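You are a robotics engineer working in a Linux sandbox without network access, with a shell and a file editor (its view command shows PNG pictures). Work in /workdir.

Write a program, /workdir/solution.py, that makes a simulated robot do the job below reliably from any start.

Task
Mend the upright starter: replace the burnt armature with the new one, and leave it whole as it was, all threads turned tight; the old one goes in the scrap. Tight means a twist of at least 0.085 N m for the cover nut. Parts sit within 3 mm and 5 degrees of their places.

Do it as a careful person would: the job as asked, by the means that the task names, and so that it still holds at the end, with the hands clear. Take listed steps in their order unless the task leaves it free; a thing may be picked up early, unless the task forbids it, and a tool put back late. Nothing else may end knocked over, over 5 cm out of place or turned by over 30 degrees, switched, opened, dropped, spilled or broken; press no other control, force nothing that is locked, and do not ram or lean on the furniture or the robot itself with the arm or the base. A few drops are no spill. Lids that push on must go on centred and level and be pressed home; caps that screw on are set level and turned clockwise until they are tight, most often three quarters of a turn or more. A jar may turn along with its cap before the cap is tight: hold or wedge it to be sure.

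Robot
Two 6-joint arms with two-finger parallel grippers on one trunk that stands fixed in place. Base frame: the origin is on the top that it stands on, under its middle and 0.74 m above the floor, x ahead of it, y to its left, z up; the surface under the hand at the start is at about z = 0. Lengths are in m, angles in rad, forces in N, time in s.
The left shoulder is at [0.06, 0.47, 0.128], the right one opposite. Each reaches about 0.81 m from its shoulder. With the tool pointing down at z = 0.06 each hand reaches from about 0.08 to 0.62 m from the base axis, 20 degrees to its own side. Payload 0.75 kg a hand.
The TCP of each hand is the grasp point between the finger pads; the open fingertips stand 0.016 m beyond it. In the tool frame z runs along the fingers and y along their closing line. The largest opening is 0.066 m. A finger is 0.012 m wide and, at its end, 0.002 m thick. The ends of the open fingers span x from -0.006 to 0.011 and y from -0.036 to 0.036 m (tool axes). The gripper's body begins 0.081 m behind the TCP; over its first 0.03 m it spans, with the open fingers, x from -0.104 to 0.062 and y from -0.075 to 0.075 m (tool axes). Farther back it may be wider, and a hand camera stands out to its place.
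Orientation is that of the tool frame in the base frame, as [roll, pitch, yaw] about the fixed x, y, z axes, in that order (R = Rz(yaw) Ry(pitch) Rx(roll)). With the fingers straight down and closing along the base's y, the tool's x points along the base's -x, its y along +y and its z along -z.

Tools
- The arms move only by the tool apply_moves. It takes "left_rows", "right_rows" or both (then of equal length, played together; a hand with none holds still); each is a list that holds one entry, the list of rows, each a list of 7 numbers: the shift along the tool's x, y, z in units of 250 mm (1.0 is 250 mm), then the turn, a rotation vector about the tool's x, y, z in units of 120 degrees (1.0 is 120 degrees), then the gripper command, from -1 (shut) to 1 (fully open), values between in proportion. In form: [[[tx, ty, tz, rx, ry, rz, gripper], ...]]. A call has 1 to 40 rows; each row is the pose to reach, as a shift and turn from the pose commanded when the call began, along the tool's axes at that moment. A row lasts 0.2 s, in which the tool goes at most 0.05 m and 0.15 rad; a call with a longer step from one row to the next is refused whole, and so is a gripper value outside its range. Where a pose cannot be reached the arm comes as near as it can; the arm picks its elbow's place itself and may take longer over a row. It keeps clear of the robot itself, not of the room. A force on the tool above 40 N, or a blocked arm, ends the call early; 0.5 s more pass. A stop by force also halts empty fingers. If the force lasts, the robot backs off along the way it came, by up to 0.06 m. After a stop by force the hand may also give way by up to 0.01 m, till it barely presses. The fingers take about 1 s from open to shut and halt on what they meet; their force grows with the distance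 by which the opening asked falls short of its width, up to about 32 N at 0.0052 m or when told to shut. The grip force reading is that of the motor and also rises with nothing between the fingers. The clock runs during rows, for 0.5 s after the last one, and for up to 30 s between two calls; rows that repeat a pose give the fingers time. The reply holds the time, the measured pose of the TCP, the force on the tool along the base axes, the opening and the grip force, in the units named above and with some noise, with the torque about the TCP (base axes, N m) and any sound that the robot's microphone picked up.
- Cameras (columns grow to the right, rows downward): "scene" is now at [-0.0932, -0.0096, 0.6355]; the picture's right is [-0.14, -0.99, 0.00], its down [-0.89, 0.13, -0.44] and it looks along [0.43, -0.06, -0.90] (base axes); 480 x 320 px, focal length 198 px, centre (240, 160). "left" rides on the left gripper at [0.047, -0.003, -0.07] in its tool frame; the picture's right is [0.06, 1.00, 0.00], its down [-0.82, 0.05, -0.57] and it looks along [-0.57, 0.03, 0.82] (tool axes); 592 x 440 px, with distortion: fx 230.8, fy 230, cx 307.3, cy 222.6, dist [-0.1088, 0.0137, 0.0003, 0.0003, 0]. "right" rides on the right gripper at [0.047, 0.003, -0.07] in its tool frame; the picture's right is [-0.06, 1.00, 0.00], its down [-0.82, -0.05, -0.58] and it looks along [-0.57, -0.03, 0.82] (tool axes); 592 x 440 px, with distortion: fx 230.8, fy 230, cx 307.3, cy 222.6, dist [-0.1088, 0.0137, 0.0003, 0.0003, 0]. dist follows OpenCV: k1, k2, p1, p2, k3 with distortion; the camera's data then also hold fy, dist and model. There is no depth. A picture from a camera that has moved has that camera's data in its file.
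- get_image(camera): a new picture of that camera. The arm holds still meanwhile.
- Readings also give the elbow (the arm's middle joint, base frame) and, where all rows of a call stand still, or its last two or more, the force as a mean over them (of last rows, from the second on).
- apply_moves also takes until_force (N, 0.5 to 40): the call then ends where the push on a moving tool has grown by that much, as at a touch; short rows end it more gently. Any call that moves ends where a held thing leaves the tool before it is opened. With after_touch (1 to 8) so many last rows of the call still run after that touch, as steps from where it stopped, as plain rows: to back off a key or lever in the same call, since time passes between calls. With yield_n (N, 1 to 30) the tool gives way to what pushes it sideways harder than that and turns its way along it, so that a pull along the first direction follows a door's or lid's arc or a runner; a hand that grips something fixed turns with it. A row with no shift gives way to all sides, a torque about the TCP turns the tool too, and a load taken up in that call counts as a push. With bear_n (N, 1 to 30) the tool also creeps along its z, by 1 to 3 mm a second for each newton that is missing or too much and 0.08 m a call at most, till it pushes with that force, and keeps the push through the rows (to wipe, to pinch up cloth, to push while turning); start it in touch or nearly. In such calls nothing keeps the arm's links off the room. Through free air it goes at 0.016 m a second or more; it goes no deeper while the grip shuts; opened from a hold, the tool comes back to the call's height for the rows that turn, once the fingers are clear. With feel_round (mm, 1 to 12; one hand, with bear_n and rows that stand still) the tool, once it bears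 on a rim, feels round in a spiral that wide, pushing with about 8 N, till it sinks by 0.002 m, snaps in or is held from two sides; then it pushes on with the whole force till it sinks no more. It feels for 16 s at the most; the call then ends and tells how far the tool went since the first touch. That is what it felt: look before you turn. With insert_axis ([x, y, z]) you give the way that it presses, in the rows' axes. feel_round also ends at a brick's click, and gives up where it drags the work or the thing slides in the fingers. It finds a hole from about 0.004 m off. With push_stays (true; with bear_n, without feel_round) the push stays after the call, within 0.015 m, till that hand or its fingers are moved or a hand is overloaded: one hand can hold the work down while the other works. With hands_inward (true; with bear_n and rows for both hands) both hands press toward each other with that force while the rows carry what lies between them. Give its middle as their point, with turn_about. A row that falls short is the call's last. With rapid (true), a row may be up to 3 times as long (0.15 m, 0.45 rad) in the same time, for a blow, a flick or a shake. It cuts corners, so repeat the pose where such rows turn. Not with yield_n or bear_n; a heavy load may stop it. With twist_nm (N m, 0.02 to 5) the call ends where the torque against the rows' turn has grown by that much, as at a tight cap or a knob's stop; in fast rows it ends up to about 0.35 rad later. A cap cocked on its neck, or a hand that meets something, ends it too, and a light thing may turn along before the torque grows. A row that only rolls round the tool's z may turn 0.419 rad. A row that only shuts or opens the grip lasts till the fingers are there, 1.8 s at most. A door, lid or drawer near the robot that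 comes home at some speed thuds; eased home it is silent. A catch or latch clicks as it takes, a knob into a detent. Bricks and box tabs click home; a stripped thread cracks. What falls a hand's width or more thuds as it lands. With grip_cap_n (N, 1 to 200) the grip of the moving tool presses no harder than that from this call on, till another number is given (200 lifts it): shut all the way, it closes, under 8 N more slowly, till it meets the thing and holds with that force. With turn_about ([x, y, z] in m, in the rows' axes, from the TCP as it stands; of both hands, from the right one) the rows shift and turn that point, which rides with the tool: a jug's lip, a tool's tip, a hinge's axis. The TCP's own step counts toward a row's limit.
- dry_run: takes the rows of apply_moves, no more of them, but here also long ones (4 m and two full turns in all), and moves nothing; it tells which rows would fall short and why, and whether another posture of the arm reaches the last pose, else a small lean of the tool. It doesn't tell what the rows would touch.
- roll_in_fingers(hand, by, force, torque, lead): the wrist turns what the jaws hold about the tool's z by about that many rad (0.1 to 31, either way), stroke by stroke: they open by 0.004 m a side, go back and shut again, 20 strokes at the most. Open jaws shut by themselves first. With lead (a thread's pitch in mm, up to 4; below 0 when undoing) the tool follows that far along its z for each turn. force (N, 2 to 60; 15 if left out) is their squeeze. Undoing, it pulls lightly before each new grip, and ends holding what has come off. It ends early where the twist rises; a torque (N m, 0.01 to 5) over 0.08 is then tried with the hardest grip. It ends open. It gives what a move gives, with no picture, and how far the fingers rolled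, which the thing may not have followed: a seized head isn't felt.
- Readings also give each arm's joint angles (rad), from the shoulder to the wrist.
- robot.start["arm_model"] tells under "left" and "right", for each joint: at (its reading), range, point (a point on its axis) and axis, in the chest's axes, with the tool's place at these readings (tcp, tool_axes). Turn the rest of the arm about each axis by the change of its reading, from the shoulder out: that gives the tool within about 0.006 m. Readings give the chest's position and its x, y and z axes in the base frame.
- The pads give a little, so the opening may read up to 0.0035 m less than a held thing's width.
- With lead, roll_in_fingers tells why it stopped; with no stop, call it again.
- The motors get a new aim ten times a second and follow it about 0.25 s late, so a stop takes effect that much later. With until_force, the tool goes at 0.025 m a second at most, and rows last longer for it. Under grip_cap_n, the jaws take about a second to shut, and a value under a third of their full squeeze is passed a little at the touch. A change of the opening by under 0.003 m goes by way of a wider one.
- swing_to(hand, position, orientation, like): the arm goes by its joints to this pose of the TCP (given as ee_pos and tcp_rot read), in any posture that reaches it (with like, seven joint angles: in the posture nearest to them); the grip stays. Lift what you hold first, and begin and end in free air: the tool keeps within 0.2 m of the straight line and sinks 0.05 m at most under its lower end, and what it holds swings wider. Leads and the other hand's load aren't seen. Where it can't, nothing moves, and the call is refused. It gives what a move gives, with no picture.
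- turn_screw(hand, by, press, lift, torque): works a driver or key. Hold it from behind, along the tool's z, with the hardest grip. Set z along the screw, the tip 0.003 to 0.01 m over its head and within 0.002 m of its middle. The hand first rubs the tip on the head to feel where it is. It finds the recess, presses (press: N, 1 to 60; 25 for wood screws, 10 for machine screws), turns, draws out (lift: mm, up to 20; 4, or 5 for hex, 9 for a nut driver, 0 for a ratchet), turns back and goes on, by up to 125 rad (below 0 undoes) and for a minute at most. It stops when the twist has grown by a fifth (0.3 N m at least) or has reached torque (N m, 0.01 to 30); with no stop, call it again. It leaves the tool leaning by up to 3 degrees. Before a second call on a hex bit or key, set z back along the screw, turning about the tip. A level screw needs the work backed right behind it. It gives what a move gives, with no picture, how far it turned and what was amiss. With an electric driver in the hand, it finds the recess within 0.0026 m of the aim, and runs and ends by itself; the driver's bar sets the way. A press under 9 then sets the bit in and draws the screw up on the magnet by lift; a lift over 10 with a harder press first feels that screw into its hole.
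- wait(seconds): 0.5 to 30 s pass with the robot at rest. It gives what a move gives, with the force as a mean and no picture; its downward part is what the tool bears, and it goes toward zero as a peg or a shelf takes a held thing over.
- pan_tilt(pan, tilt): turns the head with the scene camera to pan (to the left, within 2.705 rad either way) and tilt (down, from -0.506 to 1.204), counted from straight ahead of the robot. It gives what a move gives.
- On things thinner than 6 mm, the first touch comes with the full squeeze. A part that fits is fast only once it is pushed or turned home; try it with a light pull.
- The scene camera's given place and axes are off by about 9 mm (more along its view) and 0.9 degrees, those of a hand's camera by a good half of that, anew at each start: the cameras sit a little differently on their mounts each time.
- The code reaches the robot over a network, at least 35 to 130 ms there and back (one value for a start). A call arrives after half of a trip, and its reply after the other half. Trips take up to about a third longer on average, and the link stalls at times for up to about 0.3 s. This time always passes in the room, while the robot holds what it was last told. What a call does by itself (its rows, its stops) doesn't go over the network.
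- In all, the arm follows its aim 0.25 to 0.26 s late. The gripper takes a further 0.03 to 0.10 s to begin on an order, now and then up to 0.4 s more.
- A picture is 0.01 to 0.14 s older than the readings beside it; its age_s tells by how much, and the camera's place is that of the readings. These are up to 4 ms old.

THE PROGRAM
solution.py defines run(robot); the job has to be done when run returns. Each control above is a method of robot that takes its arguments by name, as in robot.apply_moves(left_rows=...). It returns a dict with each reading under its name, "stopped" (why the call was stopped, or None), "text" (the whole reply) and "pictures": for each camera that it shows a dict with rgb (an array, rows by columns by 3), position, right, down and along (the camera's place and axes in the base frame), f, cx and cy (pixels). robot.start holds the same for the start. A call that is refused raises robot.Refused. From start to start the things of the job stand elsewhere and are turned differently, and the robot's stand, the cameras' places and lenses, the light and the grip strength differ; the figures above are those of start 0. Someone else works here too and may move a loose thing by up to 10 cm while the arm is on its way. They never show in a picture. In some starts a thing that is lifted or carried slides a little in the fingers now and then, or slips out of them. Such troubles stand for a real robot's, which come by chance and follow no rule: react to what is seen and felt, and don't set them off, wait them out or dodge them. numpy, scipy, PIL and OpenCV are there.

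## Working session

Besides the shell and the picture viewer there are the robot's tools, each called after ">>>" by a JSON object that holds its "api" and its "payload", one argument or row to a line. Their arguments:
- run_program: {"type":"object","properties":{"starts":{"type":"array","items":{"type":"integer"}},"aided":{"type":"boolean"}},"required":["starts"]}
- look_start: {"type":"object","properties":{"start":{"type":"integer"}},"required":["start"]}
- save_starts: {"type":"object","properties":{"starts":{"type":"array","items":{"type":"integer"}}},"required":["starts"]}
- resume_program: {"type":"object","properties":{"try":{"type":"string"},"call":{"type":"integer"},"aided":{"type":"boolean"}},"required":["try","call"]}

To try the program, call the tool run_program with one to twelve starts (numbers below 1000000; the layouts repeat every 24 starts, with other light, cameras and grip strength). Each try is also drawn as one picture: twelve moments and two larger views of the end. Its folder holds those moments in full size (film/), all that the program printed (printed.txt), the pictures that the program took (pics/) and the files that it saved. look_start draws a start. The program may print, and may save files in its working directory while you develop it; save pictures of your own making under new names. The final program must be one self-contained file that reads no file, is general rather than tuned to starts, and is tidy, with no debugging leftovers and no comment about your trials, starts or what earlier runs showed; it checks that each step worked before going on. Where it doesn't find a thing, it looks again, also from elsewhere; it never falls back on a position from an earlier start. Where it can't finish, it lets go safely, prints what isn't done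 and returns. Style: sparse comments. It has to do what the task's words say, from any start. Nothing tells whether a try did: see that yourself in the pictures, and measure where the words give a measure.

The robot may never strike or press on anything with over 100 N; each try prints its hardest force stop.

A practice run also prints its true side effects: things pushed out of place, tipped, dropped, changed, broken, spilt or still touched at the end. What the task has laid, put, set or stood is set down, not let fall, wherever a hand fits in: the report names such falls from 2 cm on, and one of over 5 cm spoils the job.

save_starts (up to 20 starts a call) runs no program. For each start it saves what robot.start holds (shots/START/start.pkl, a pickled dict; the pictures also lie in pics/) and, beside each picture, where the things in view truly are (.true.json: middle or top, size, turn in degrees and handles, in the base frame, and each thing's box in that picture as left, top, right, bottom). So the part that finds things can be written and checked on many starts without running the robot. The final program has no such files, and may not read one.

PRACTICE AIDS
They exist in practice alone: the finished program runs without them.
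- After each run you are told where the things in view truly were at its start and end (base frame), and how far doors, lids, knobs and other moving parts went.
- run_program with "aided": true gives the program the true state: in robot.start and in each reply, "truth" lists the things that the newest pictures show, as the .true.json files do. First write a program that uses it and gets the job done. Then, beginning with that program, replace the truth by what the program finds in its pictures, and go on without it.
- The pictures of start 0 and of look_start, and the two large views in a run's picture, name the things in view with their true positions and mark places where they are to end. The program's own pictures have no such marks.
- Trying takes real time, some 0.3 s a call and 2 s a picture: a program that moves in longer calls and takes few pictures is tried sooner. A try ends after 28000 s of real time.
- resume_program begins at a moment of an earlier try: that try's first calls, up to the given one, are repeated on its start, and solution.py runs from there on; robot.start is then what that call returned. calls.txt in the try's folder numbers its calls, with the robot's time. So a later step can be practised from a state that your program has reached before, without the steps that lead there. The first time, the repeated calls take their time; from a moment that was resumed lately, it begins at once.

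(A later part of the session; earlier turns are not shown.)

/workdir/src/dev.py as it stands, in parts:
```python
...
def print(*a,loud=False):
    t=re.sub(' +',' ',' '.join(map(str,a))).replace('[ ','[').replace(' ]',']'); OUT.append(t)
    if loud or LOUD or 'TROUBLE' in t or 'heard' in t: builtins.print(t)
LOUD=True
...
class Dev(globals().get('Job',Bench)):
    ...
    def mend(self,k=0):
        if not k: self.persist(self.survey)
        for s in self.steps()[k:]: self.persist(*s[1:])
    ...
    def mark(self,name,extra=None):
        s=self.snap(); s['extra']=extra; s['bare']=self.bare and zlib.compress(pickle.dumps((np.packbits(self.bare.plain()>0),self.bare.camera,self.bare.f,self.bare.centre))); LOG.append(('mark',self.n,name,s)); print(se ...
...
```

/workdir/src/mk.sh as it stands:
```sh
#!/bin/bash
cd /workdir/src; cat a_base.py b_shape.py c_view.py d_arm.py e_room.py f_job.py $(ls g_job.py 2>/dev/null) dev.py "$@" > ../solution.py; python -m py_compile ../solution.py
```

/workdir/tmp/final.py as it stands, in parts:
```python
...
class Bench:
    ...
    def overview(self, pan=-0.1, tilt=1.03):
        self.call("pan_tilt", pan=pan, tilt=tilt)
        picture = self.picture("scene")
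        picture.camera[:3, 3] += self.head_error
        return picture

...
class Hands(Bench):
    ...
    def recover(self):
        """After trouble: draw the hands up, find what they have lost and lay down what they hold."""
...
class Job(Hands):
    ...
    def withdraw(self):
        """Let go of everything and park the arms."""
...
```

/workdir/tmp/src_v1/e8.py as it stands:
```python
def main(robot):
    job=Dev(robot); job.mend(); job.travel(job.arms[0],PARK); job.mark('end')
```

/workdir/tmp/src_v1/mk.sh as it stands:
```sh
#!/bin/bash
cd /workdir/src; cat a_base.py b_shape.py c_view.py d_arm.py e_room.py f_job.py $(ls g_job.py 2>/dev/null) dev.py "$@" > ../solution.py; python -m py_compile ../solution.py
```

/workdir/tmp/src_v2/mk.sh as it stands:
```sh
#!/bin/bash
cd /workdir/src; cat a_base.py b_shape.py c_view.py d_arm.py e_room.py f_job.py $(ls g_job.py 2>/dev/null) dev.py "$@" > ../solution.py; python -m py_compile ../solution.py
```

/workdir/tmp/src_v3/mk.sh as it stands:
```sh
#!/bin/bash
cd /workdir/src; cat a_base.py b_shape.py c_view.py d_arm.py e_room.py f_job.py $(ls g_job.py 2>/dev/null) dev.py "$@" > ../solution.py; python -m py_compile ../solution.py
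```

```bash
cd /workdir/src; cat b_shape.py d_arm.py
```

```text
# ---------------------------------------------------------------- shapes

class Shape:
    """Convex solids that hide things, edges to be matched and patches of colour."""

    def __init__(self, *parts):
        self.solids, self.edges, self.sides, self.patches = [], [], [], []
        for shape, T in parts:
            R, t = T[:3, :3], T[:3, 3]
            self.solids += [(N @ R.T, d + N @ R.T @ t) for N, d in shape.solids]
            self.edges += [(apply(T, P), D @ R.T) for P, D in shape.edges]
            self.sides += [(apply(T, P), R @ axis, r) for P, axis, r in shape.sides]
            self.patches += [(apply(T, P), colour, w) for P, colour, w in shape.patches]

    def ring(self, r, z, x=0, y=0):
        n = int(12 + 1.8 * r)
        a = (np.arange(n) + 0.5) * 2 * np.pi / n
        radial = np.c_[np.cos(a), np.sin(a), 0 * a]
        self.edges.append(((r * radial + [x, y, z]) * MM, np.cross(Z, radial)))

    def line(self, a, b, pitch=6):
        a, b = np.array(a, float), np.array(b, float)
        n = max(2, int(norm(b - a) / pitch))
        t = np.arange(1, n + 1)[:, None] / (n + 1)
        self.edges.append(((a + t * (b - a)) * MM, np.tile((b - a) / norm(b - a), (n, 1))))

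    def cylinder(self, r, z0, z1, x=0, y=0, r1=None, edges="bts", pitch=4):
        """edges: which of the bottom rim, top rim and sides show."""
        r1 = r if r1 is None else r1
        a = np.arange(20) * np.pi / 10
        N = np.c_[np.cos(a), np.sin(a), np.full(20, (r - r1) / (z1 - z0))]
        d = np.r_[N @ [x, y, z0] + 0.985 * r - 0.15, z1 - 0.2, -z0 - 0.2]
        self.solids.append((np.vstack([N, Z, -Z]), d * MM))
        if "b" in edges:
            self.ring(r, z0, x, y)
        if "t" in edges:
            self.ring(r1, z1, x, y)
        if "s" in edges:
            self.flanks(r, z0, z1, x, y, pitch)

    def flanks(self, r, z0, z1, x=0, y=0, pitch=4):
        z = np.linspace(z0, z1, max(2, int((z1 - z0) / pitch)) + 2)[1:-1]
        self.sides.append((np.c_[0 * z + x, 0 * z + y, z] * MM, Z, r * MM))

    def prism(self, corners, z0, z1, edges="bts", pitch=6):
        corners = np.array(corners, float)
        following = np.roll(corners, -1, 0)
        N = np.cross(np.c_[following - corners, np.zeros(len(corners))], Z)
        N /= norm(N)[:, None]
        d = np.r_[(N[:, :2] * corners).sum(1), z1, -z0] - 0.2
        self.solids.append((np.vstack([N, Z, -Z]), d * MM))
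        for a, b in zip(corners, following):
            for key, ends in (("b", ([*a, z0], [*b, z0])), ("t", ([*a, z1], [*b, z1])),
                              ("s", ([*a, z0], [*a, z1]))):
                if key in edges:
                    self.line(*ends, pitch)

    def box(self, xs, ys, z0, z1, **options):
        (x0, x1), (y0, y1) = sorted(xs), sorted(ys)
        self.prism([(x0, y0), (x1, y0), (x1, y1), (x0, y1)], z0, z1, **options)

    def patch(self, colour, points, weight=1.0):
        self.patches.append((np.array(points, float).reshape(-1, 3) * MM, colour, weight))

    def points(self):
        return np.vstack([part[0] for part in self.edges + self.sides])

    def size(self):
        return norm(self.points()).max()

    def outline(self, eye):
        """Points on all edges, with their directions, for an eye at this place."""
        edges = list(self.edges)
        for P, axis, r in self.sides:
            out = eye - P[0]
            out = out - axis * (out @ axis)
            cos = min(r / norm(out), 1)
            out /= norm(out)
            for sign in (-1, 1):
                radial = cos * out + sign * np.sqrt(1 - cos * cos) * np.cross(axis, out)
                edges.append((P + r * radial, np.tile(axis, (len(P), 1))))
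        return np.vstack([e[0] for e in edges]), np.vstack([e[1] for e in edges])

    def hides(self, eye, points):
        hidden = np.zeros(len(points), bool)
        rays = points - eye
        for N, d in self.solids:
            rate = rays @ N.T
            t = (d - N @ eye) / np.where(abs(rate) < 1e-12, 1e-12, rate)
            hidden |= np.where(rate < 0, t, 0).max(1) < np.where(rate >= 0, t, 1).min(1).clip(max=1)
        return hidden


def lattice(xs, ys, zs):
    return np.stack(np.meshgrid(xs, ys, zs), -1).reshape(-1, 3)


def circle(r, z, n=12, x=0):
    a = np.arange(n) * 2 * np.pi / n
    return np.c_[x + r * np.cos(a), r * np.sin(a), np.full(n, z)]


STUD_X, STUD_TOP = 35, 157
PLATE_Z, COVER_Z, NUT_Z, ARMATURE_Z = 114, 117, 145, 28


def housing_shape():
    s = Shape()
    s.box((-75, 75), (-58, 58), 0, 10.5, edges="bt")
    s.cylinder(26, 35, 57.5, edges="bs")
    s.cylinder(26, 57.5, PLATE_Z)
    for k in (-1, 1):
        s.cylinder(2.4, 56, STUD_TOP, x=k * STUD_X, edges="s", pitch=5)
        s.box((-9.7, 9.7), (k * 20, k * 50), 34, 44)
        s.box((-11.3, 11.3), (k * 29, k * 52), 10.5, 34)
        s.box((k * 20, k * 41.6), (-6.4, 6.4), 46, 56)
    grid = lattice(np.arange(-98, 99, 7), np.arange(-80.5, 81, 7), 10.6)
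    inside = (abs(grid[:, 0]) < 75) & (abs(grid[:, 1]) < 58)
    s.patch("blue", grid[inside], 0.3)
    s.patch("blue", grid[~inside], -0.3)
    return s


def plate_shape():
    s = Shape()
    s.cylinder(26, 0, 3, edges="bt")
    s.ring(12.5, 3)
    for k in (-1, 1):
        s.box((-5, 5), (k * 13, k * 21.4), 3, 12, edges="t", pitch=2.5)
        s.cylinder(6.8, 0, 3, x=k * STUD_X, edges="bt")
        s.box((k * 24, k * 31), (-4.9, 4.9), 0, 3, edges="t")
    s.patch("maroon", lattice([-18, 18], [-11, 0, 11], 1.5), 1)
    s.patch("maroon", lattice([-28, 28, -35, 35], 0, 1.5), 0.7)
    s.patch("maroon", lattice([-26, 0, 26], [-33, 33], 1.5), -1)
    return s


def cover_shape():
    s = Shape()
    s.cylinder(26, 0, 26)
    s.cylinder(26, 26, 28, r1=24, edges="t")
    s.cylinder(9, 28, 32.5)
    s.cylinder(9, 32.5, 34, r1=7.5, edges="t")
    for k in (-1, 1):
        s.cylinder(7, 20, 28, x=k * STUD_X)
        s.box((k * 24, k * 31), (-5.5, 5.5), 20, 28, edges="bt")
    s.patch("grey", circle(18, 20, 10), 0.6)
    s.patch("grey", lattice([-29, 29, -38, 38], 0, 24), 0.6)
    s.patch("grey", lattice([-30, 0, 30], [-38, 38], 20), -0.6)
    return s


def nut_shape():
    s = Shape()
    s.cylinder(7, 0, 1.3, edges="b")
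    s.cylinder(5.8, 1.3, 14, edges="ts", pitch=2.5)
    s.ring(2.7, 14)
    s.ring(2.7, 0)
    s.patch("brass", np.vstack([circle(4.2, 13, 8), circle(3.5, 5, 4)]), 1.5)
    s.patch("brass", lattice([-11, 11], [-11, 11], [-4, 18]), -1)
    return s


def armature_shape(new):
    s = Shape()
    s.cylinder(4.8, 0.3, 12.4, pitch=3)
    s.cylinder(4.6, 12.4, 34, edges="s")
    s.cylinder(12, 34, 43, r1=17, edges="")
    s.cylinder(17.6, 43, 75.6, edges="bt")
    s.flanks(18.3, 43, 75.6, pitch=2.5)
    s.cylinder(16.8, 75.6, 81, r1=16, edges="")
    s.cylinder(16, 81, 84.2, r1=12, edges="")
    s.cylinder(10.9, 84.7, 100.5, pitch=2.5)
    s.cylinder(10.9, 100.5, 102, r1=9.4, edges="t")
    s.cylinder(4, 102, 112.7, pitch=2)
    s.patch("grey", lattice(0, 0, [5, 11, 17, 23, 29, 108]), 0.7)
    s.patch("grey", lattice(0, [-19, 19], [5, 15, 25]), -0.5)
    s.patch("grey", lattice(0, [-30, 30], [45, 60, 75]), -0.5)
    if new:
        s.patch("grey", lattice([0, -7], [-7, 7], [50, 60, 70]), 0.5)
        s.patch("copper", lattice([0, -5], [-5, 5], [81, 87, 93, 99]), 0.8)
        s.patch("copper", lattice(-5, [-8, 0, 8], 39), 0.4)
    else:
        s.patch("dark", lattice([0, -7], [-9, 9], [42, 52, 62, 72]), 0.5)
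        s.patch("dark", lattice(0, [-4, 4], [82, 90, 98]), 0.5)
    return s


def block_shape():
    s = Shape()
    s.box((-62, 62), (-22, 22), 4, 40, edges="t", pitch=4)
    s.box((-62, 62), (-36, 36), 0, 4, edges="t", pitch=4)
    for k in (-1, 1):
        s.ring(5.5, 40, k * 32)
    s.patch("pale", lattice([-55, -45, -18, -6, 6, 18, 45, 55], [-15, 0, 15], 40), 1)
    s.patch("pale", lattice(np.arange(-54, 55, 12), [-60, 60], 20), -0.5)
    s.patch("pale", lattice([-78, 78], [-15, 0, 15], 20), -0.5)
    return s


def tray_shape():
    s = Shape()
    s.box((-80, 80), (-55, 55), 0, 4, edges="")
    for k in (-1, 1):
        s.box((-80, 80), (k * 51, k * 55), 0, 35, edges="")
        s.box((k * 76, k * 80), (-55, 55), 0, 35, edges="")
        s.line((-72, k * 55, 35), (72, k * 55, 35), 4)
        s.line((k * 80, -47, 35), (k * 80, 47, 35), 4)
    grid = lattice(np.arange(-104, 105, 16), np.arange(-77, 78, 14), 30)
    inside = (abs(grid[:, 0]) < 80) & (abs(grid[:, 1]) < 55)
    s.patch("red", grid[inside], 0.5)
    s.patch("red", grid[~inside], -0.5)
    return s


def leaflet_shape():
    """Its foot is the y axis, and it leans back toward x."""
    s = Shape()
    face, back = np.array([-265, 0, 134]) / 297, np.array([265, 0, 59]) / 271.5
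    s.solids.append((np.array([face, back, Y, -Y, -Z, Z]), np.array([0, 188.4, 210, 210, 0, 265]) * MM))
    corners = np.array([(1, -210, 2), (1, 210, 2), (135, 210, 267), (135, -210, 267)]) + face
    for a, b in zip(corners, np.roll(corners, -1, 0)):
        s.line(a, b, 12)
    y, up = lattice(np.arange(-234, 235, 26), np.arange(-39, 200, 26), 0)[:, :2].T
    grid, inside = np.c_[up.clip(0) * 0.45 + up.clip(max=0), y, up.clip(0) * 0.89], (abs(y) < 210) & (up > 0)
    s.patch("white", grid[inside], 0.4)
    s.patch("table", grid[~inside & (up < 80)], 0.6)
    return s


def finger_shape(opening):
    s = Shape()
    for k in (-1, 1):
        def at(x, y, z):
            return x, k * (y + opening / 2 / MM), z
        s.line(at(-3.4, 0.45, 11), at(-22.8, 5.9, -42), 3.5)
        s.line(at(7, 0, 16.65), at(-1.5, -0.15, 16.35), 1.5)
        s.line(at(9.4, 1.4, 13.8), at(14.4, 11.8, -10.6), 2.5)
    return s


HOUSING, PLATE, COVER, NUT = housing_shape(), plate_shape(), cover_shape(), nut_shape()
NEW, BURNT = armature_shape(new=True), armature_shape(new=False)
BLOCK, TRAY, LEAFLET = block_shape(), tray_shape(), leaflet_shape()


def tipped(angle, x, z):
    return pose(np.array([x, 0, z]) * MM, rot(angle * DEG * Y))


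UPRIGHT, LYING = np.eye(4), tipped(90, -57, 18.3)
NUT_RESTS = [UPRIGHT, tipped(98, -7, 7), tipped(180, 0, 14)]
# Let go of like this, a nut falls upright, or else on its side.
NUT_LEANS = [tipped(16, 0, 2), tipped(120, -6, 12)]


# ---------------------------------------------------------------- arms

LOW = np.array([-3.054, -1.815, 0.45, -3.054, 0.2, -3.054]) + 0.04
HIGH = np.array([3.054, 1.221, 3.106, 3.054, 2.199, 3.054]) - 0.04
UPPER, FORE, HAND = np.array([0.05955, 0, 0.3]), 0.3, 0.19974
OPEN, EMPTY, TIP = 0.066, 0.0025, 0.016
SAG = np.array([0, 0.0044, 0.0048, 0.02, 0.02, 0.02])
PARK = np.array([0.1, -0.3, 1.4, 0, 1.9, 0])
MOUNTS = {"left": pose((0.04725, -0.0028, -0.0701), rot(np.array([-28.10, -26.46, 83.65]) * DEG)),
          "right": pose((0.04725, 0.00285, -0.0701), rot(np.array([-26.87, -28.54, 90.21]) * DEG))}

# What the readings don't tell of an arm, as standard deviations: joint zeros, camera mount,
# shoulder's place, bending under its weight, and what is left at the present posture.
ERRORS = np.r_[[0.9 * DEG] * 3, [3 * DEG] * 3, [5.5 * MM] * 3, [0.6 * DEG] * 3, [3 * MM] * 3,
               0.0004, 0.005, [0.4 * MM] * 3, [0.1 * DEG] * 3]
ZEROS, MOUNT, SHOULDER, BENDING, LOCAL = slice(0, 6), slice(6, 12), slice(12, 15), slice(15, 17), slice(17, 23)


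class Belief:
    """Kalman filter over the starter's place and the errors of both arms."""

    def __init__(self):
        self.x = np.zeros(3 + 2 * len(ERRORS))
        self.P = np.diag(np.r_[1, 1, 1, ERRORS, ERRORS] ** 2)

    def starter(self):
        return pose((self.x[0], self.x[1], 0), rot(self.x[2] * Z))

    def place_starter(self, T, shift, turn):
        self.x[:3] = T[0, 3], T[1, 3], heading(T[:3, 0])
        self.P[:3], self.P[:, :3] = 0, 0
        self.P[:3, :3] = np.diag([shift, shift, turn]) ** 2

    def doubt_starter(self, shift, turn):
        self.P[:3, :3] += np.diag([shift, shift, turn]) ** 2

    def linearise(self, predict, states):
        T = predict()
        H = np.zeros((6, len(self.x)))
        for i in states:
            self.x[i] += 1e-5
            H[:, i] = gap(T, predict()) / 1e-5
            self.x[i] -= 1e-5
        return T, H

    def learn(self, H, prior, innovation, posterior):
        K = self.P @ H.T @ np.linalg.inv(prior)
        self.x += K @ innovation
        self.P -= K @ (prior - posterior) @ K.T


class Arm:
    def __init__(self, job, side):
        self.job, self.side = job, side
        self.sign = -1 if side == "left" else 1
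        self.shoulder = np.array([0.06, -0.47 * self.sign, 0.128])
        self.states = 3 + np.arange(len(ERRORS)) + len(ERRORS) * (side == "right")
        self.q, self.load = None, 0.0
        self.read(job.robot.start)
        self.command = self.chain(self.q)[0]
        self.grip = OPEN
        self.held = self.style = self.hold = None
        # Each joint stops short of its command by bias +- band, after the way it came.
        self.friction = np.array([np.zeros(6), [7, 10, 9, 2.5, 2, 6]]).T * 1e-3
        self.doubt = np.tile(np.diag([4e-3, 2e-3]) ** 2, (6, 1, 1))

    def chain(self, q):
        """Nominal tool pose, Jacobian and the torques of the arm's weight."""
        R, p, up = np.eye(3), self.shoulder, self.sign * Z
        axes, points = np.zeros((2, 6, 3))
        for j, (axis, link) in enumerate(((up, 0 * Z), (Y, UPPER), (Y, FORE * Z), (up, 0 * Z), (Y, 0 * Z), (up, HAND * Z))):
            axes[j], points[j] = R @ axis, p
            R = R @ rot(q[j] * axis)
            p = p + R @ link
        weight = np.zeros(6)
        for mass, at, n in ((0.8, 0.2 * points[1] + 0.8 * points[2], 2), (0.75, 0.45 * points[2] + 0.55 * points[3], 3),
                            (0.85, points[3] + R @ [-0.005, 0, 0.075], 5)):
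            lever = at - points[:n]
            weight[:n] += 9.81 * mass * (axes[:n, 1] * lever[:, 0] - axes[:n, 0] * lever[:, 1])
        return pose(p, R), np.vstack([np.cross(axes, p - points).T, axes.T]), weight

    def nominal_joints(self, T):
        d = T[:3, 3] - HAND * T[:3, 2] - self.shoulder
        upper, slant = norm(UPPER), np.arctan2(UPPER[0], UPPER[2])
        bend = np.arccos(np.clip((d @ d - upper ** 2 - FORE ** 2) / (2 * upper * FORE), -1, 1))
        q2 = np.arctan2(norm(d[:2]), d[2]) - np.arctan2(FORE * np.sin(bend), upper + FORE * np.cos(bend)) - slant
        W = (rot(heading(d) * Z) @ rot((q2 + bend + slant) * Y)).T @ T[:3, :3]
        return np.array([self.sign * heading(d), q2, bend + slant, self.sign * heading(W[:, 2]),
                         np.arccos(W[2, 2].clip(-1, 1)), self.sign * np.arctan2(W[2, 1], -W[2, 0])])

    def tool(self, q=None):
        """Where the tool truly is at these readings."""
        q = self.q if q is None else q
        e = self.job.belief.x[self.states]
        return nudge(pose(e[SHOULDER]) @ self.chain(q + self.unread(q))[0], e[LOCAL])

    def unread(self, q):
        e, (_, J, weight) = self.job.belief.x[self.states], self.chain(q)
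        return e[ZEROS] + (e[BENDING] + [0.0004, 0.007]).repeat(3) * (weight - self.load * J[2])

    def mount(self):
        return nudge(MOUNTS[self.side], self.job.belief.x[self.states[MOUNT]])

    def joints(self, T):
        """The readings at which the tool is truly at T."""
        e = self.job.belief.x[self.states]
        q = self.nominal_joints(pose(-e[SHOULDER]) @ nudge(T, -e[LOCAL]))
        return wrap(q - self.unread(q))

    def reaches(self, *poses, margin=0.0):
        qs = np.array([self.joints(T) for T in poses])
        return (qs > LOW + margin).all() and (qs < HIGH - margin).all() and (abs(np.diff(qs, axis=0)) < 2.5).all()

    def drawn_up(self, q, angle):
        """These readings with the shoulder drawn back, and the tool turned no more than need be."""
        T, U = self.chain(q)[0], self.chain(q - angle * np.eye(6)[1])[0]
        kept = self.nominal_joints(pose(apply(U, -HAND * Z) + HAND * T[:3, 2], T[:3, :3]))
        return (q + wrap(kept - q)).clip(np.minimum(q, LOW), np.maximum(q, HIGH))

    def read(self, reply):
        get = lambda key: np.array(reply[f"{self.side}_{key}"], float)
        q = np.delete(get("joint angles"), 2)
        T, J, _ = self.chain(q)
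        told = pose(get("ee_pos"), Rotation.from_euler("xyz", get("tcp_rot")).as_matrix())
        w = np.array([3, 3, 3, 1, 1, 1])
        A = w[:, None] * J
        q += np.linalg.solve(A.T @ A + np.eye(6), A.T @ (w * gap(T, told)))
        if self.q is not None:
            belief, local = self.job.belief, self.states[LOCAL]
            keep = np.exp(-norm((q - self.q) * [1, 1, 1, 1, 1, 0.3]) / 0.6)
            belief.x[local] *= keep
            belief.P[local] *= keep
            belief.P[:, local] *= keep
            belief.P[local, local] += (1 - keep ** 2) * ERRORS[LOCAL] ** 2
        self.q, self.opening, self.squeeze = q, float(get("opening")), float(get("finger_force"))
        self.twist = get("torque")[2]

    def bias(self, q):
        _, J, weight = self.chain(q)
        return self.friction[:, 0] - np.array([0, 0.003, 0, 0, 0, 0]) * (weight - 5.5) + self.load * SAG * J[2]

    def sync(self, q=None):
        """Give the arm an absolute command, which later rows count from."""
        q = self.q if q is None else q
        q = q + self.bias(q)
        self.command = self.chain(q)[0]
        self.job.call("swing_to", hand=self.side, position=self.command[:3, 3].tolist(),
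                      orientation=Rotation.from_matrix(self.command[:3, :3]).as_euler("xyz").tolist(),
                      like=np.insert(q, 2, 0).tolist())

    def play(self, rows, **options):
        """Rows are nudges of the commanded pose along the tool's axes. Gives whether a twist ended them."""
        grip = 2 * self.grip / OPEN - 1
        rows = [[*(d[:3] / 0.25).tolist(), *(d[3:] / (120 * DEG)).tolist(), grip] for d in rows]
        stopped = self.job.call("apply_moves", **{f"{self.side}_rows": [rows]}, **options)["stopped"]
        if stopped:
            self.sync()
            if "torque grew" not in stopped:
                raise Trouble(f"the {self.side} arm was {stopped.split(';')[0]}")
        return bool(stopped)

    def send(self, commands):
        """Play commanded joint angles, one to a row."""
        poses = []
        for q in commands:
            last, T = poses[-1] if poses else self.command, self.chain(q)[0]
            d = gap(last, T)
            n = int(max(norm(d[:3]) / 0.049, norm(d[3:]) / 0.147)) + 1
            poses += [nudge(last, d * (i + 1) / n) for i in range(n)]
        while poses:
            rows = []
            for T in poses[:40]:
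                d = gap(np.eye(4), inv(self.command) @ T)
                if norm(d[3:]) > 2.05:
                    break
                rows.append(d)
            self.play(rows)
            self.command, poses = poses[len(rows) - 1], poses[len(rows):]

    def follow(self, path, free=True, relax=True):
        """Take the joints along a path, leading each by its friction."""
        start, at = self.q, self.q.copy()
        way, run = np.zeros(6), np.zeros(6)
        commands = []
        for q in path:
            moving = abs(q - at) > 0.0005
            new = np.where(moving, np.sign(q - at), way)
            run = np.where(new == way, run, 0) + abs(q - at) * moving
            way, at = new, np.where(moving, q, at)
            commands.append(at + self.bias(at) + way * self.friction[:, 1])
        commands += [commands[-1]] * 2 + [at + self.bias(at)] * relax
        self.send(commands)
        self.job.note(self, start, at, way, run, commands[-2], free)
        if free:
            self.adapt(at - self.q, way, run, norm((at - start)[:5]))

    def adapt(self, short, way, run, distance):
        for j in np.flatnonzero(way):
            self.doubt[j] += np.diag([3e-3, 1e-3]) ** 2 * min(distance + 0.03, 1)
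            h = np.array([1, way[j]])
            noise = 1e-3 + 2e-3 * min(run[j] / 0.2, 1)
            gain = self.doubt[j] @ h / (h @ self.doubt[j] @ h + noise ** 2)
            self.friction[j] += gain * np.clip(short[j], -0.008, 0.008)
            self.friction[j, 1] = self.friction[j, 1].clip(0.0005, 0.025)
            self.doubt[j] -= np.outer(gain, h @ self.doubt[j])

    def line(self, A, B, step):
        d = gap(A, B)
        n = int(max(norm(d[:3]) / step, norm(d[3:]) / min(0.12, 10 * step))) + 1
        poses = [nudge(A, d * (i + 1) / n) for i in range(n)]
        if not self.reaches(A, *poses, margin=-0.03):
            raise Trouble(f"the {self.side} arm doesn't reach")
        return [self.joints(T) for T in poses]

    def glide(self, *poses, step=0.01, **options):
        """Move the tool along straight lines."""
        poses = [self.tool(), *poses]
        self.follow([q for A, B in zip(poses, poses[1:]) for q in self.line(A, B, step)], **options)

    def lower(self, depth, step=0.004, lag=0.0065, clear=0.0):
        """Go straight down until the tool stalls or trails by lag. Over a clear stretch, a stall is only friction."""
        top, slack = self.tool(), 0.0015
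        for down in np.linspace(0, depth, int(depth / step) + 2)[1:]:
            before = self.tool()[2, 3]
            self.glide(raised(top, -down), step=step / 2.5, free=False, relax=False)
            behind = self.tool()[2, 3] - top[2, 3] + down
            self.job.trace(self, "lower", raised(top, -down))
            stalled = before - self.tool()[2, 3] < 0.001
            if behind - slack > (0.008 if down - behind < clear else 0.0022 if stalled else lag):
                break
            slack = max(min(slack, behind), -0.0015)

    def relax(self):
        self.send([self.q + self.bias(self.q)] * 2)

    def arc(self, a, b):
        """Joint angles from a to b, easing in and out."""
        poses = [self.chain(a + (b - a) * t)[0] for t in np.linspace(0, 1, 9)]
        steps = np.array([gap(A, B) for A, B in zip(poses, poses[1:])])
        n = int(8 * max(norm(steps[:, :3]).max() / 0.04, norm(steps[:, 3:]).max() / 0.125)) + 1
        t = np.cumsum([0.3, 0.7] + [1] * (n - 1) + [0.6, 0.25, 0.1])
        return [a + (b - a) * k for k in t / t[-1]]

    def swing(self, *stops):
        stops = [self.q, *stops]
        self.follow([q for a, b in zip(stops, stops[1:]) if norm(b - a) > 1e-4 for q in self.arc(a, b)])

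    def settle(self, T, point=(0, 0, TIP), within=0.3 * MM, height=1 * MM, twist=0.5 * DEG):
        """Bring the tool to T, and this point of it within a fine tolerance."""
        goal = apply(T, point)
        for _ in range(8):
            now = self.tool()
            miss, turn = goal - apply(now, point), gap(now, T)[3:]
            if abs(miss[2]) > height or norm(miss[:2]) > 2.5 * MM or norm(turn[:2]) > 1.2 * DEG or abs(turn[2]) > 3 * DEG:
                self.follow([self.joints(T)])
            elif norm(miss[:2]) > within or abs(turn[2]) > twist:
                J = self.chain(self.q)[1][:, 3:]
                A = np.vstack([(J[:3] + np.cross(J[3:].T, now[:3, :3] @ point).T)[:2], J[5] * 0.05])
                step = np.linalg.solve(A.T @ A + 1e-5 * np.eye(3), A.T @ np.r_[miss[:2], turn[2] * 0.05])
                self.follow([self.q + np.r_[0, 0, 0, step]])
            else:
                return True
        return False

    def roll(self, angle, step=0.4, **options):
        """Turn the last joint alone, clockwise as the tool sees it."""
        calls = int(abs(angle) / step / 38) + 1
        angle /= calls
        n = int(abs(angle) / step) + 1
        for _ in range(calls):
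            self.command = self.command @ spin(angle)
            if self.play([np.r_[np.zeros(5), angle * min(i + 1, n) / n] for i in range(n + 1)], **options):
                return True
        return False

    def rolled(self):
        return self.sign * self.q[5]

    def fingers(self, opening, force=200):
        self.grip = float(opening)
        self.play(np.zeros((2, 6)), grip_cap_n=force)

    def burden(self):
        """Points of the held part, in the tool frame."""
        return apply(self.hold, self.held.shape.points()[::2]) if self.held else np.zeros((0, 3))

    def look(self):
        picture = self.job.picture(self.side)
        picture.camera = self.tool() @ self.mount()
        picture.block_fingers(self.mount(), self.opening)
        return picture
```

```bash
cd /workdir/src; python util.py 022_start46 3 1 - 197 199 201 203 207 209
```

```text
(no output)
```

View /workdir/tmp/a.png

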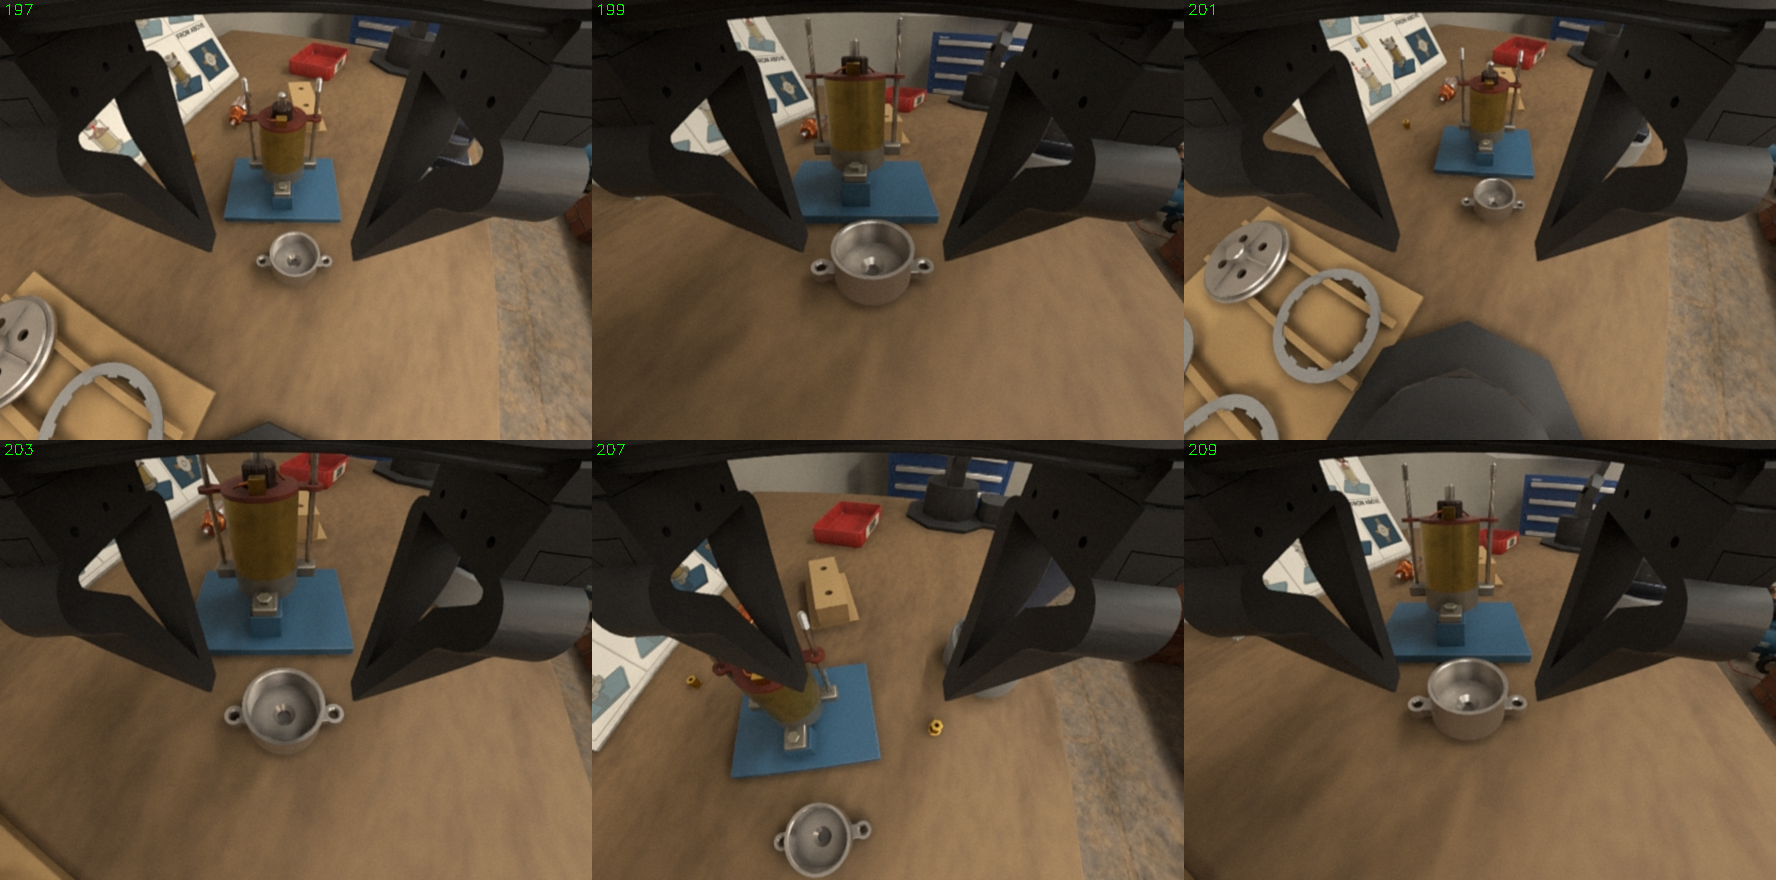

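```bash
cd /workdir/src; cat e8.py; for s in 35 28 41; do echo == $s; grep -n "INJECT\|TROUBLE\|FAILED" ../runs/022_start$s/out.txt | cut -c1-150; done; grep -n "INJECT (1" -A45 ../runs/022_start35/out.txt | cut -c1-140
```

```text
def main(robot):
    global LOUD; LOUD=False
    job=Dev(robot)
    try: job.mend(); print('DONE',loud=True)
    except Trouble as e: print('FAILED',e,loud=True)
    except Exception:
        import traceback; print('CRASH',traceback.format_exc()[-700:],loud=True); return
    for arm in job.arms: job.move(arm,PARK)
    job.mark('end'); job.overview()
== 35
170:349 INJECT (1, 'in') 0.59 [251.88 -2.81 155.52]
172:351 TROUBLE injected
274:503 TROUBLE the brush plate doesn't go home
376:651 TROUBLE the brush plate doesn't go home
440:739 TROUBLE the fingers don't get round the brush plate
471:789 TROUBLE the fingers don't get round the brush plate
531:871 TROUBLE the fingers don't get round the brush plate
593:958 TROUBLE the brush plate isn't found
633:1021 TROUBLE the fingers don't get round the brush plate
634:FAILED the fingers don't get round the brush plate
== 28
115:299 INJECT (5, 'in') 0.63 [294.03 32.57 208.74]
117:301 TROUBLE injected
276:561 INJECT (4, 'in') 0.5 [367.57 -79.79 154.44]
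278:563 TROUBLE injected
286:572 TROUBLE no hand can move the cover nut
288:576 TROUBLE no hand can move the cover nut
290:580 TROUBLE no hand can move the cover nut
292:584 TROUBLE no hand can move the cover nut
294:588 TROUBLE no hand can move the cover nut
296:592 TROUBLE no hand can move the cover nut
298:596 TROUBLE no hand can move the cover nut
299:FAILED no hand can move the cover nut
== 41
92:222 INJECT (0, 'out') 0.17 [321.28 -36.97 133.64]
94:224 TROUBLE injected
132:267 TROUBLE no hand can move the burnt armature
137:272 TROUBLE no hand can move the burnt armature
142:276 TROUBLE no hand can move the burnt armature
147:280 TROUBLE no hand can move the burnt armature
310:541 INJECT (4, 'in') 0.71 [284.26 71.46 244.5]
312:543 TROUBLE injected
369:598 TROUBLE the cover nut isn't found
371:603 TROUBLE no hand can move the cover nut
373:607 TROUBLE no hand can move the cover nut
375:611 TROUBLE no hand can move the cover nut
377:615 TROUBLE no hand can move the cover nut
379:619 TROUBLE no hand can move the cover nut
381:623 TROUBLE no hand can move the cover nut
382:FAILED no hand can move the cover nut
170:349 INJECT (1, 'in') 0.59 [251.88 -2.81 155.52]
171-350 TEXT heard: thud
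172-351 TROUBLE injected
173-357 search brush plate 0.66 m 0 [-74.23 -24.18 2.3] [-0.05 -0.28 -23.16]
174-360 spot brush plate 0.45 m 10 [-0.34 -0.94 6.39] [-0.19 -0.03 -0.23] 0.81 1.00
175-360 spot brush plate 0.46 m 2 [-0.37 -1.01 6.24] [-1.2 -0.08 -0.1] 0.81 1.00
176-363 spot brush plate 0.40 m 0 [-0.08 0.76 -0.45] [-0.06 0.05 -0.15] 0.79 1.00
177-363 spot brush plate 0.36 m 2 [0.18 0.15 -2.96] [-10.89 -1.67 -0.53] 0.85 0.98
178-367 search brush plate 0.69 m 7 [0.67 0.31 7.61] [-0.18 0.2 156.69]
179-369 spot brush plate 0.51 m 1 [0.25 -0.39 1.28] [-0.02 -0.12 -0.13] 0.82 1.00
180-369 spot brush plate 0.51 m 0 [0.23 -0.34 1.17] [0.34 -0.86 -0.32] 0.82 1.00
181-373 spot brush plate 0.47 m 0 [-0.81 0.4 0.14] [0.06 0.06 0.12] 0.77 1.00
182-373 spot brush plate 0.40 m 2 [-0.64 -0.26 -2.99] [-11.68 -0.86 -0.24] 0.83 0.98
183-375 round brush plate l z 29.9 err [0.4 0.2 -0.7] [-0. -0.2 -0.2] F [-0.2, 0.8, 0.1] Tz 0.03 op 0.056
184-376 pinched l z 29.9 F [1.3, -2.3, 0.5] Tz 0.06 op 0.0437
185-377 lifted l z 42.3 err [-0.3 -0.1 -1.7] [0.1 0.1 -0.] F [0.9, -3.0, -0.8] Tz 0.02 op 0.0437
186-378 held brush plate 0.43 m 4 [-0.3 0.09 2.81] [0.23 3.28 -0.14]
187-378 held brush plate 0.43 m 0 [-0.32 0.09 2.88] [0.23 3.28 -0.14]
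188-380 held brush plate 0.49 m 4 [-0.1 -0.09 -3.32] [-0.08 -3.71 0.19]
189-380 held brush plate 0.49 m 0 [-0.08 -0.09 -3.38] [-0.05 -3.64 0.21]
190-380 learn 0.60 m 1 [0.28 -0.29 -0.19] [-0.01 0.09 -0.1]
191-382 held brush plate 0.46 m 0 [0.12 -0.01 -0.43] [-0.07 0.49 -0.03]
192-382 held brush plate 0.46 m 0 [0.06 -0.02 -0.21] [-0.12 0.24 -0.06]
193-382 learn 0.62 m 1 [-0.14 0.18 -0.03] [0.02 0.05 -0.01]
194-382 aimed l z 159.5 err [-0.1 -0.1 -0.5] [0.6 -0. -0.1] F [0.9, 1.0, -2.9] Tz -0.07 op 0.0437
195-383 lower l z 154.0 err [0.1 -0.7 -1.4] [-0.1 -0. -0.1] F [5.0, -8.5, 2.7] Tz -0.02 op 0.0437
196-384 lower l z 152.0 err [0.1 -0.4 0.8] [-0.5 -0.2 0.1] F [5.6, -9.5, 1.2] Tz -0.1 op 0.0437
197-385 lower l z 148.7 err [0.3 -0.9 1.7] [-0.4 -0.2 -0.] F [1.1, 0.1, 3.3] Tz 0.07 op 0.0437
198-386 lower l z 144.7 err [0.3 -0.9 1.8] [-0.3 -0.1 -0.] F [0.0, 1.3, 1.7] Tz -0.04 op 0.0437
199-387 lower l z 138.6 err [-0. -0.5 -0.1] [-0.2 -0. 0.] F [-0.3, 0.6, 1.0] Tz -0.02 op 0.0437
200-388 lower l z 135.6 err [0.3 -1.3 1.1] [-0.4 -0.1 -0.] F [0.6, -1.7, 3.2] Tz 0.05 op 0.0437
201-389 lower l z 131.5 err [0. -0.8 1.1] [-0.3 -0.1 -0.] F [0.3, -0.2, 3.4] Tz 0.02 op 0.0437
202-390 lower l z 126.6 err [-0.1 -0.6 0.3] [-0.2 -0.1 -0.] F [1.1, -1.3, 2.9] Tz 0.0 op 0.0437
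203-391 lower l z 122.8 err [0.3 -0.9 0.7] [-0.2 -0.1 0.1] F [-1.0, 1.1, 1.2] Tz -0.07 op 0.0437
204-392 lower l z 120.4 err [-0.1 -1.3 2.4] [-0.5 -0.1 -0.1] F [-1.8, 1.9, 4.1] Tz 0.02 op 0.0437
205-393 lower l z 120.5 err [0. -1.3 6.7] [-0.7 -0.3 0.1] F [2.6, -2.6, 13.5] Tz -0.17 op 0.0437
206-394 held brush plate 0.56 m 0 [0.07 0.03 0.12] [0.18 1.49 -0.1]
207-394 short 6.4 l z 120.4 F [2.6, -2.6, 13.5] Tz -0.17 op 0.0437
208-396 held brush plate 0.49 m 0 [0.05 -0.02 -0.07] [0.03 0.07 0.1]
209-396 learn 0.55 m 1 [-0.19 0.17 -0.27] [0.03 -0.02 -0.02]
210-397 aimed l z 124.6 err [-0.1 -0. 0.1] [0. -0.3 0.2] F [-1.6, 0.3, -2.0] Tz 0.09 op 0.0437
211-398 lower l z 122.2 err [0.6 -1.5 1.3] [-0.3 -0.1 0.] F [0.0, -1.7, 2.7] Tz 0.02 op 0.0437
212-399 lower l z 120.4 err [0.4 -1.5 3.3] [-0.3 -0.1 -0.2] F [2.9, -6.6, 5.4] Tz 0.14 op 0.0437
213-400 lower l z 120.1 err [0.1 -1.6 6.6] [-0.8 -0.4 -0.1] F [0.9, -2.2, 10.4] Tz -0.03 op 0.0437
214-401 held brush plate 0.53 m 0 [0.03 -0.13 0.03] [0.09 0.91 -0.]
215-401 short 6.1 l z 120.1 F [0.9, -2.2, 10.4] Tz -0.03 op 0.0437
```

```bash
cd /workdir/src; python util.py 022_start35 3 1 - 360 369 373 378 382 394
```

```text
(no output)
```

View /workdir/tmp/a.png

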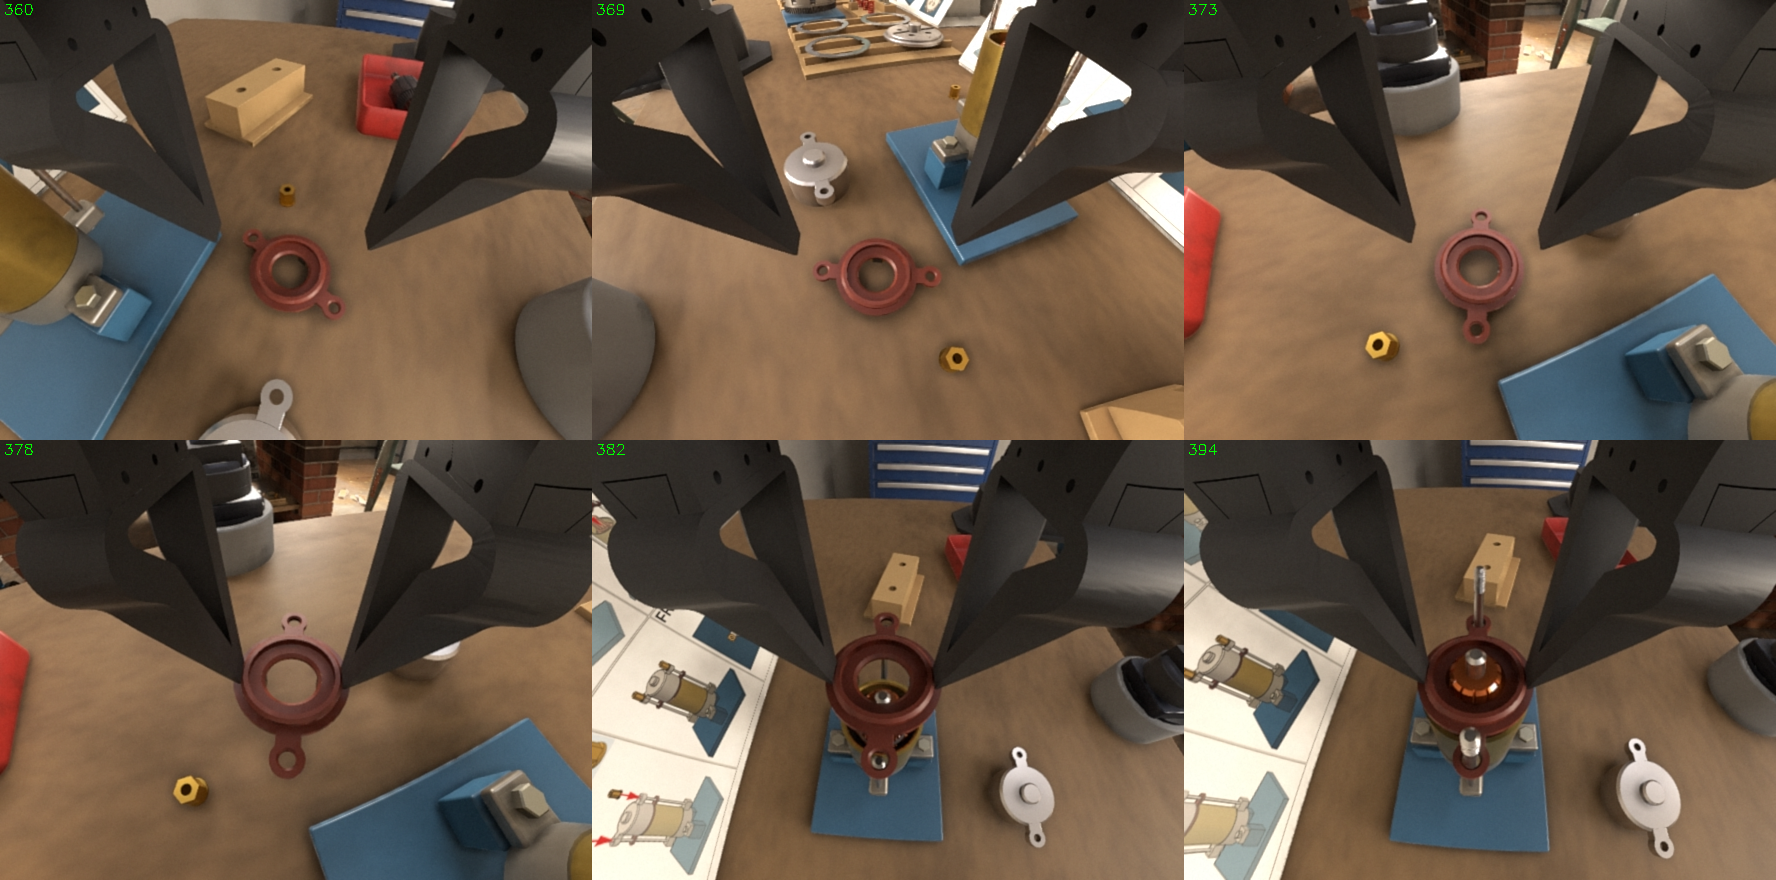

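```bash
cd /workdir/src; cp -r /workdir/src /workdir/tmp/src_v4; cat > e8.py <<'EOF'
def main(robot):
    global LOUD; LOUD=False
    job=Dev(robot)
    try: job.mend(); print('DONE',loud=True)
    except (Trouble,robot.Refused) as e:
        print('FAILED',e,loud=True)
        with suppress(Trouble,robot.Refused): job.recover()
    except Exception:
        import traceback; print('CRASH',traceback.format_exc()[-700:],loud=True); return
    job.withdraw()
    job.mark('end'); job.overview()
EOF
./mk.sh e8.py
```

```text
(no output)
```

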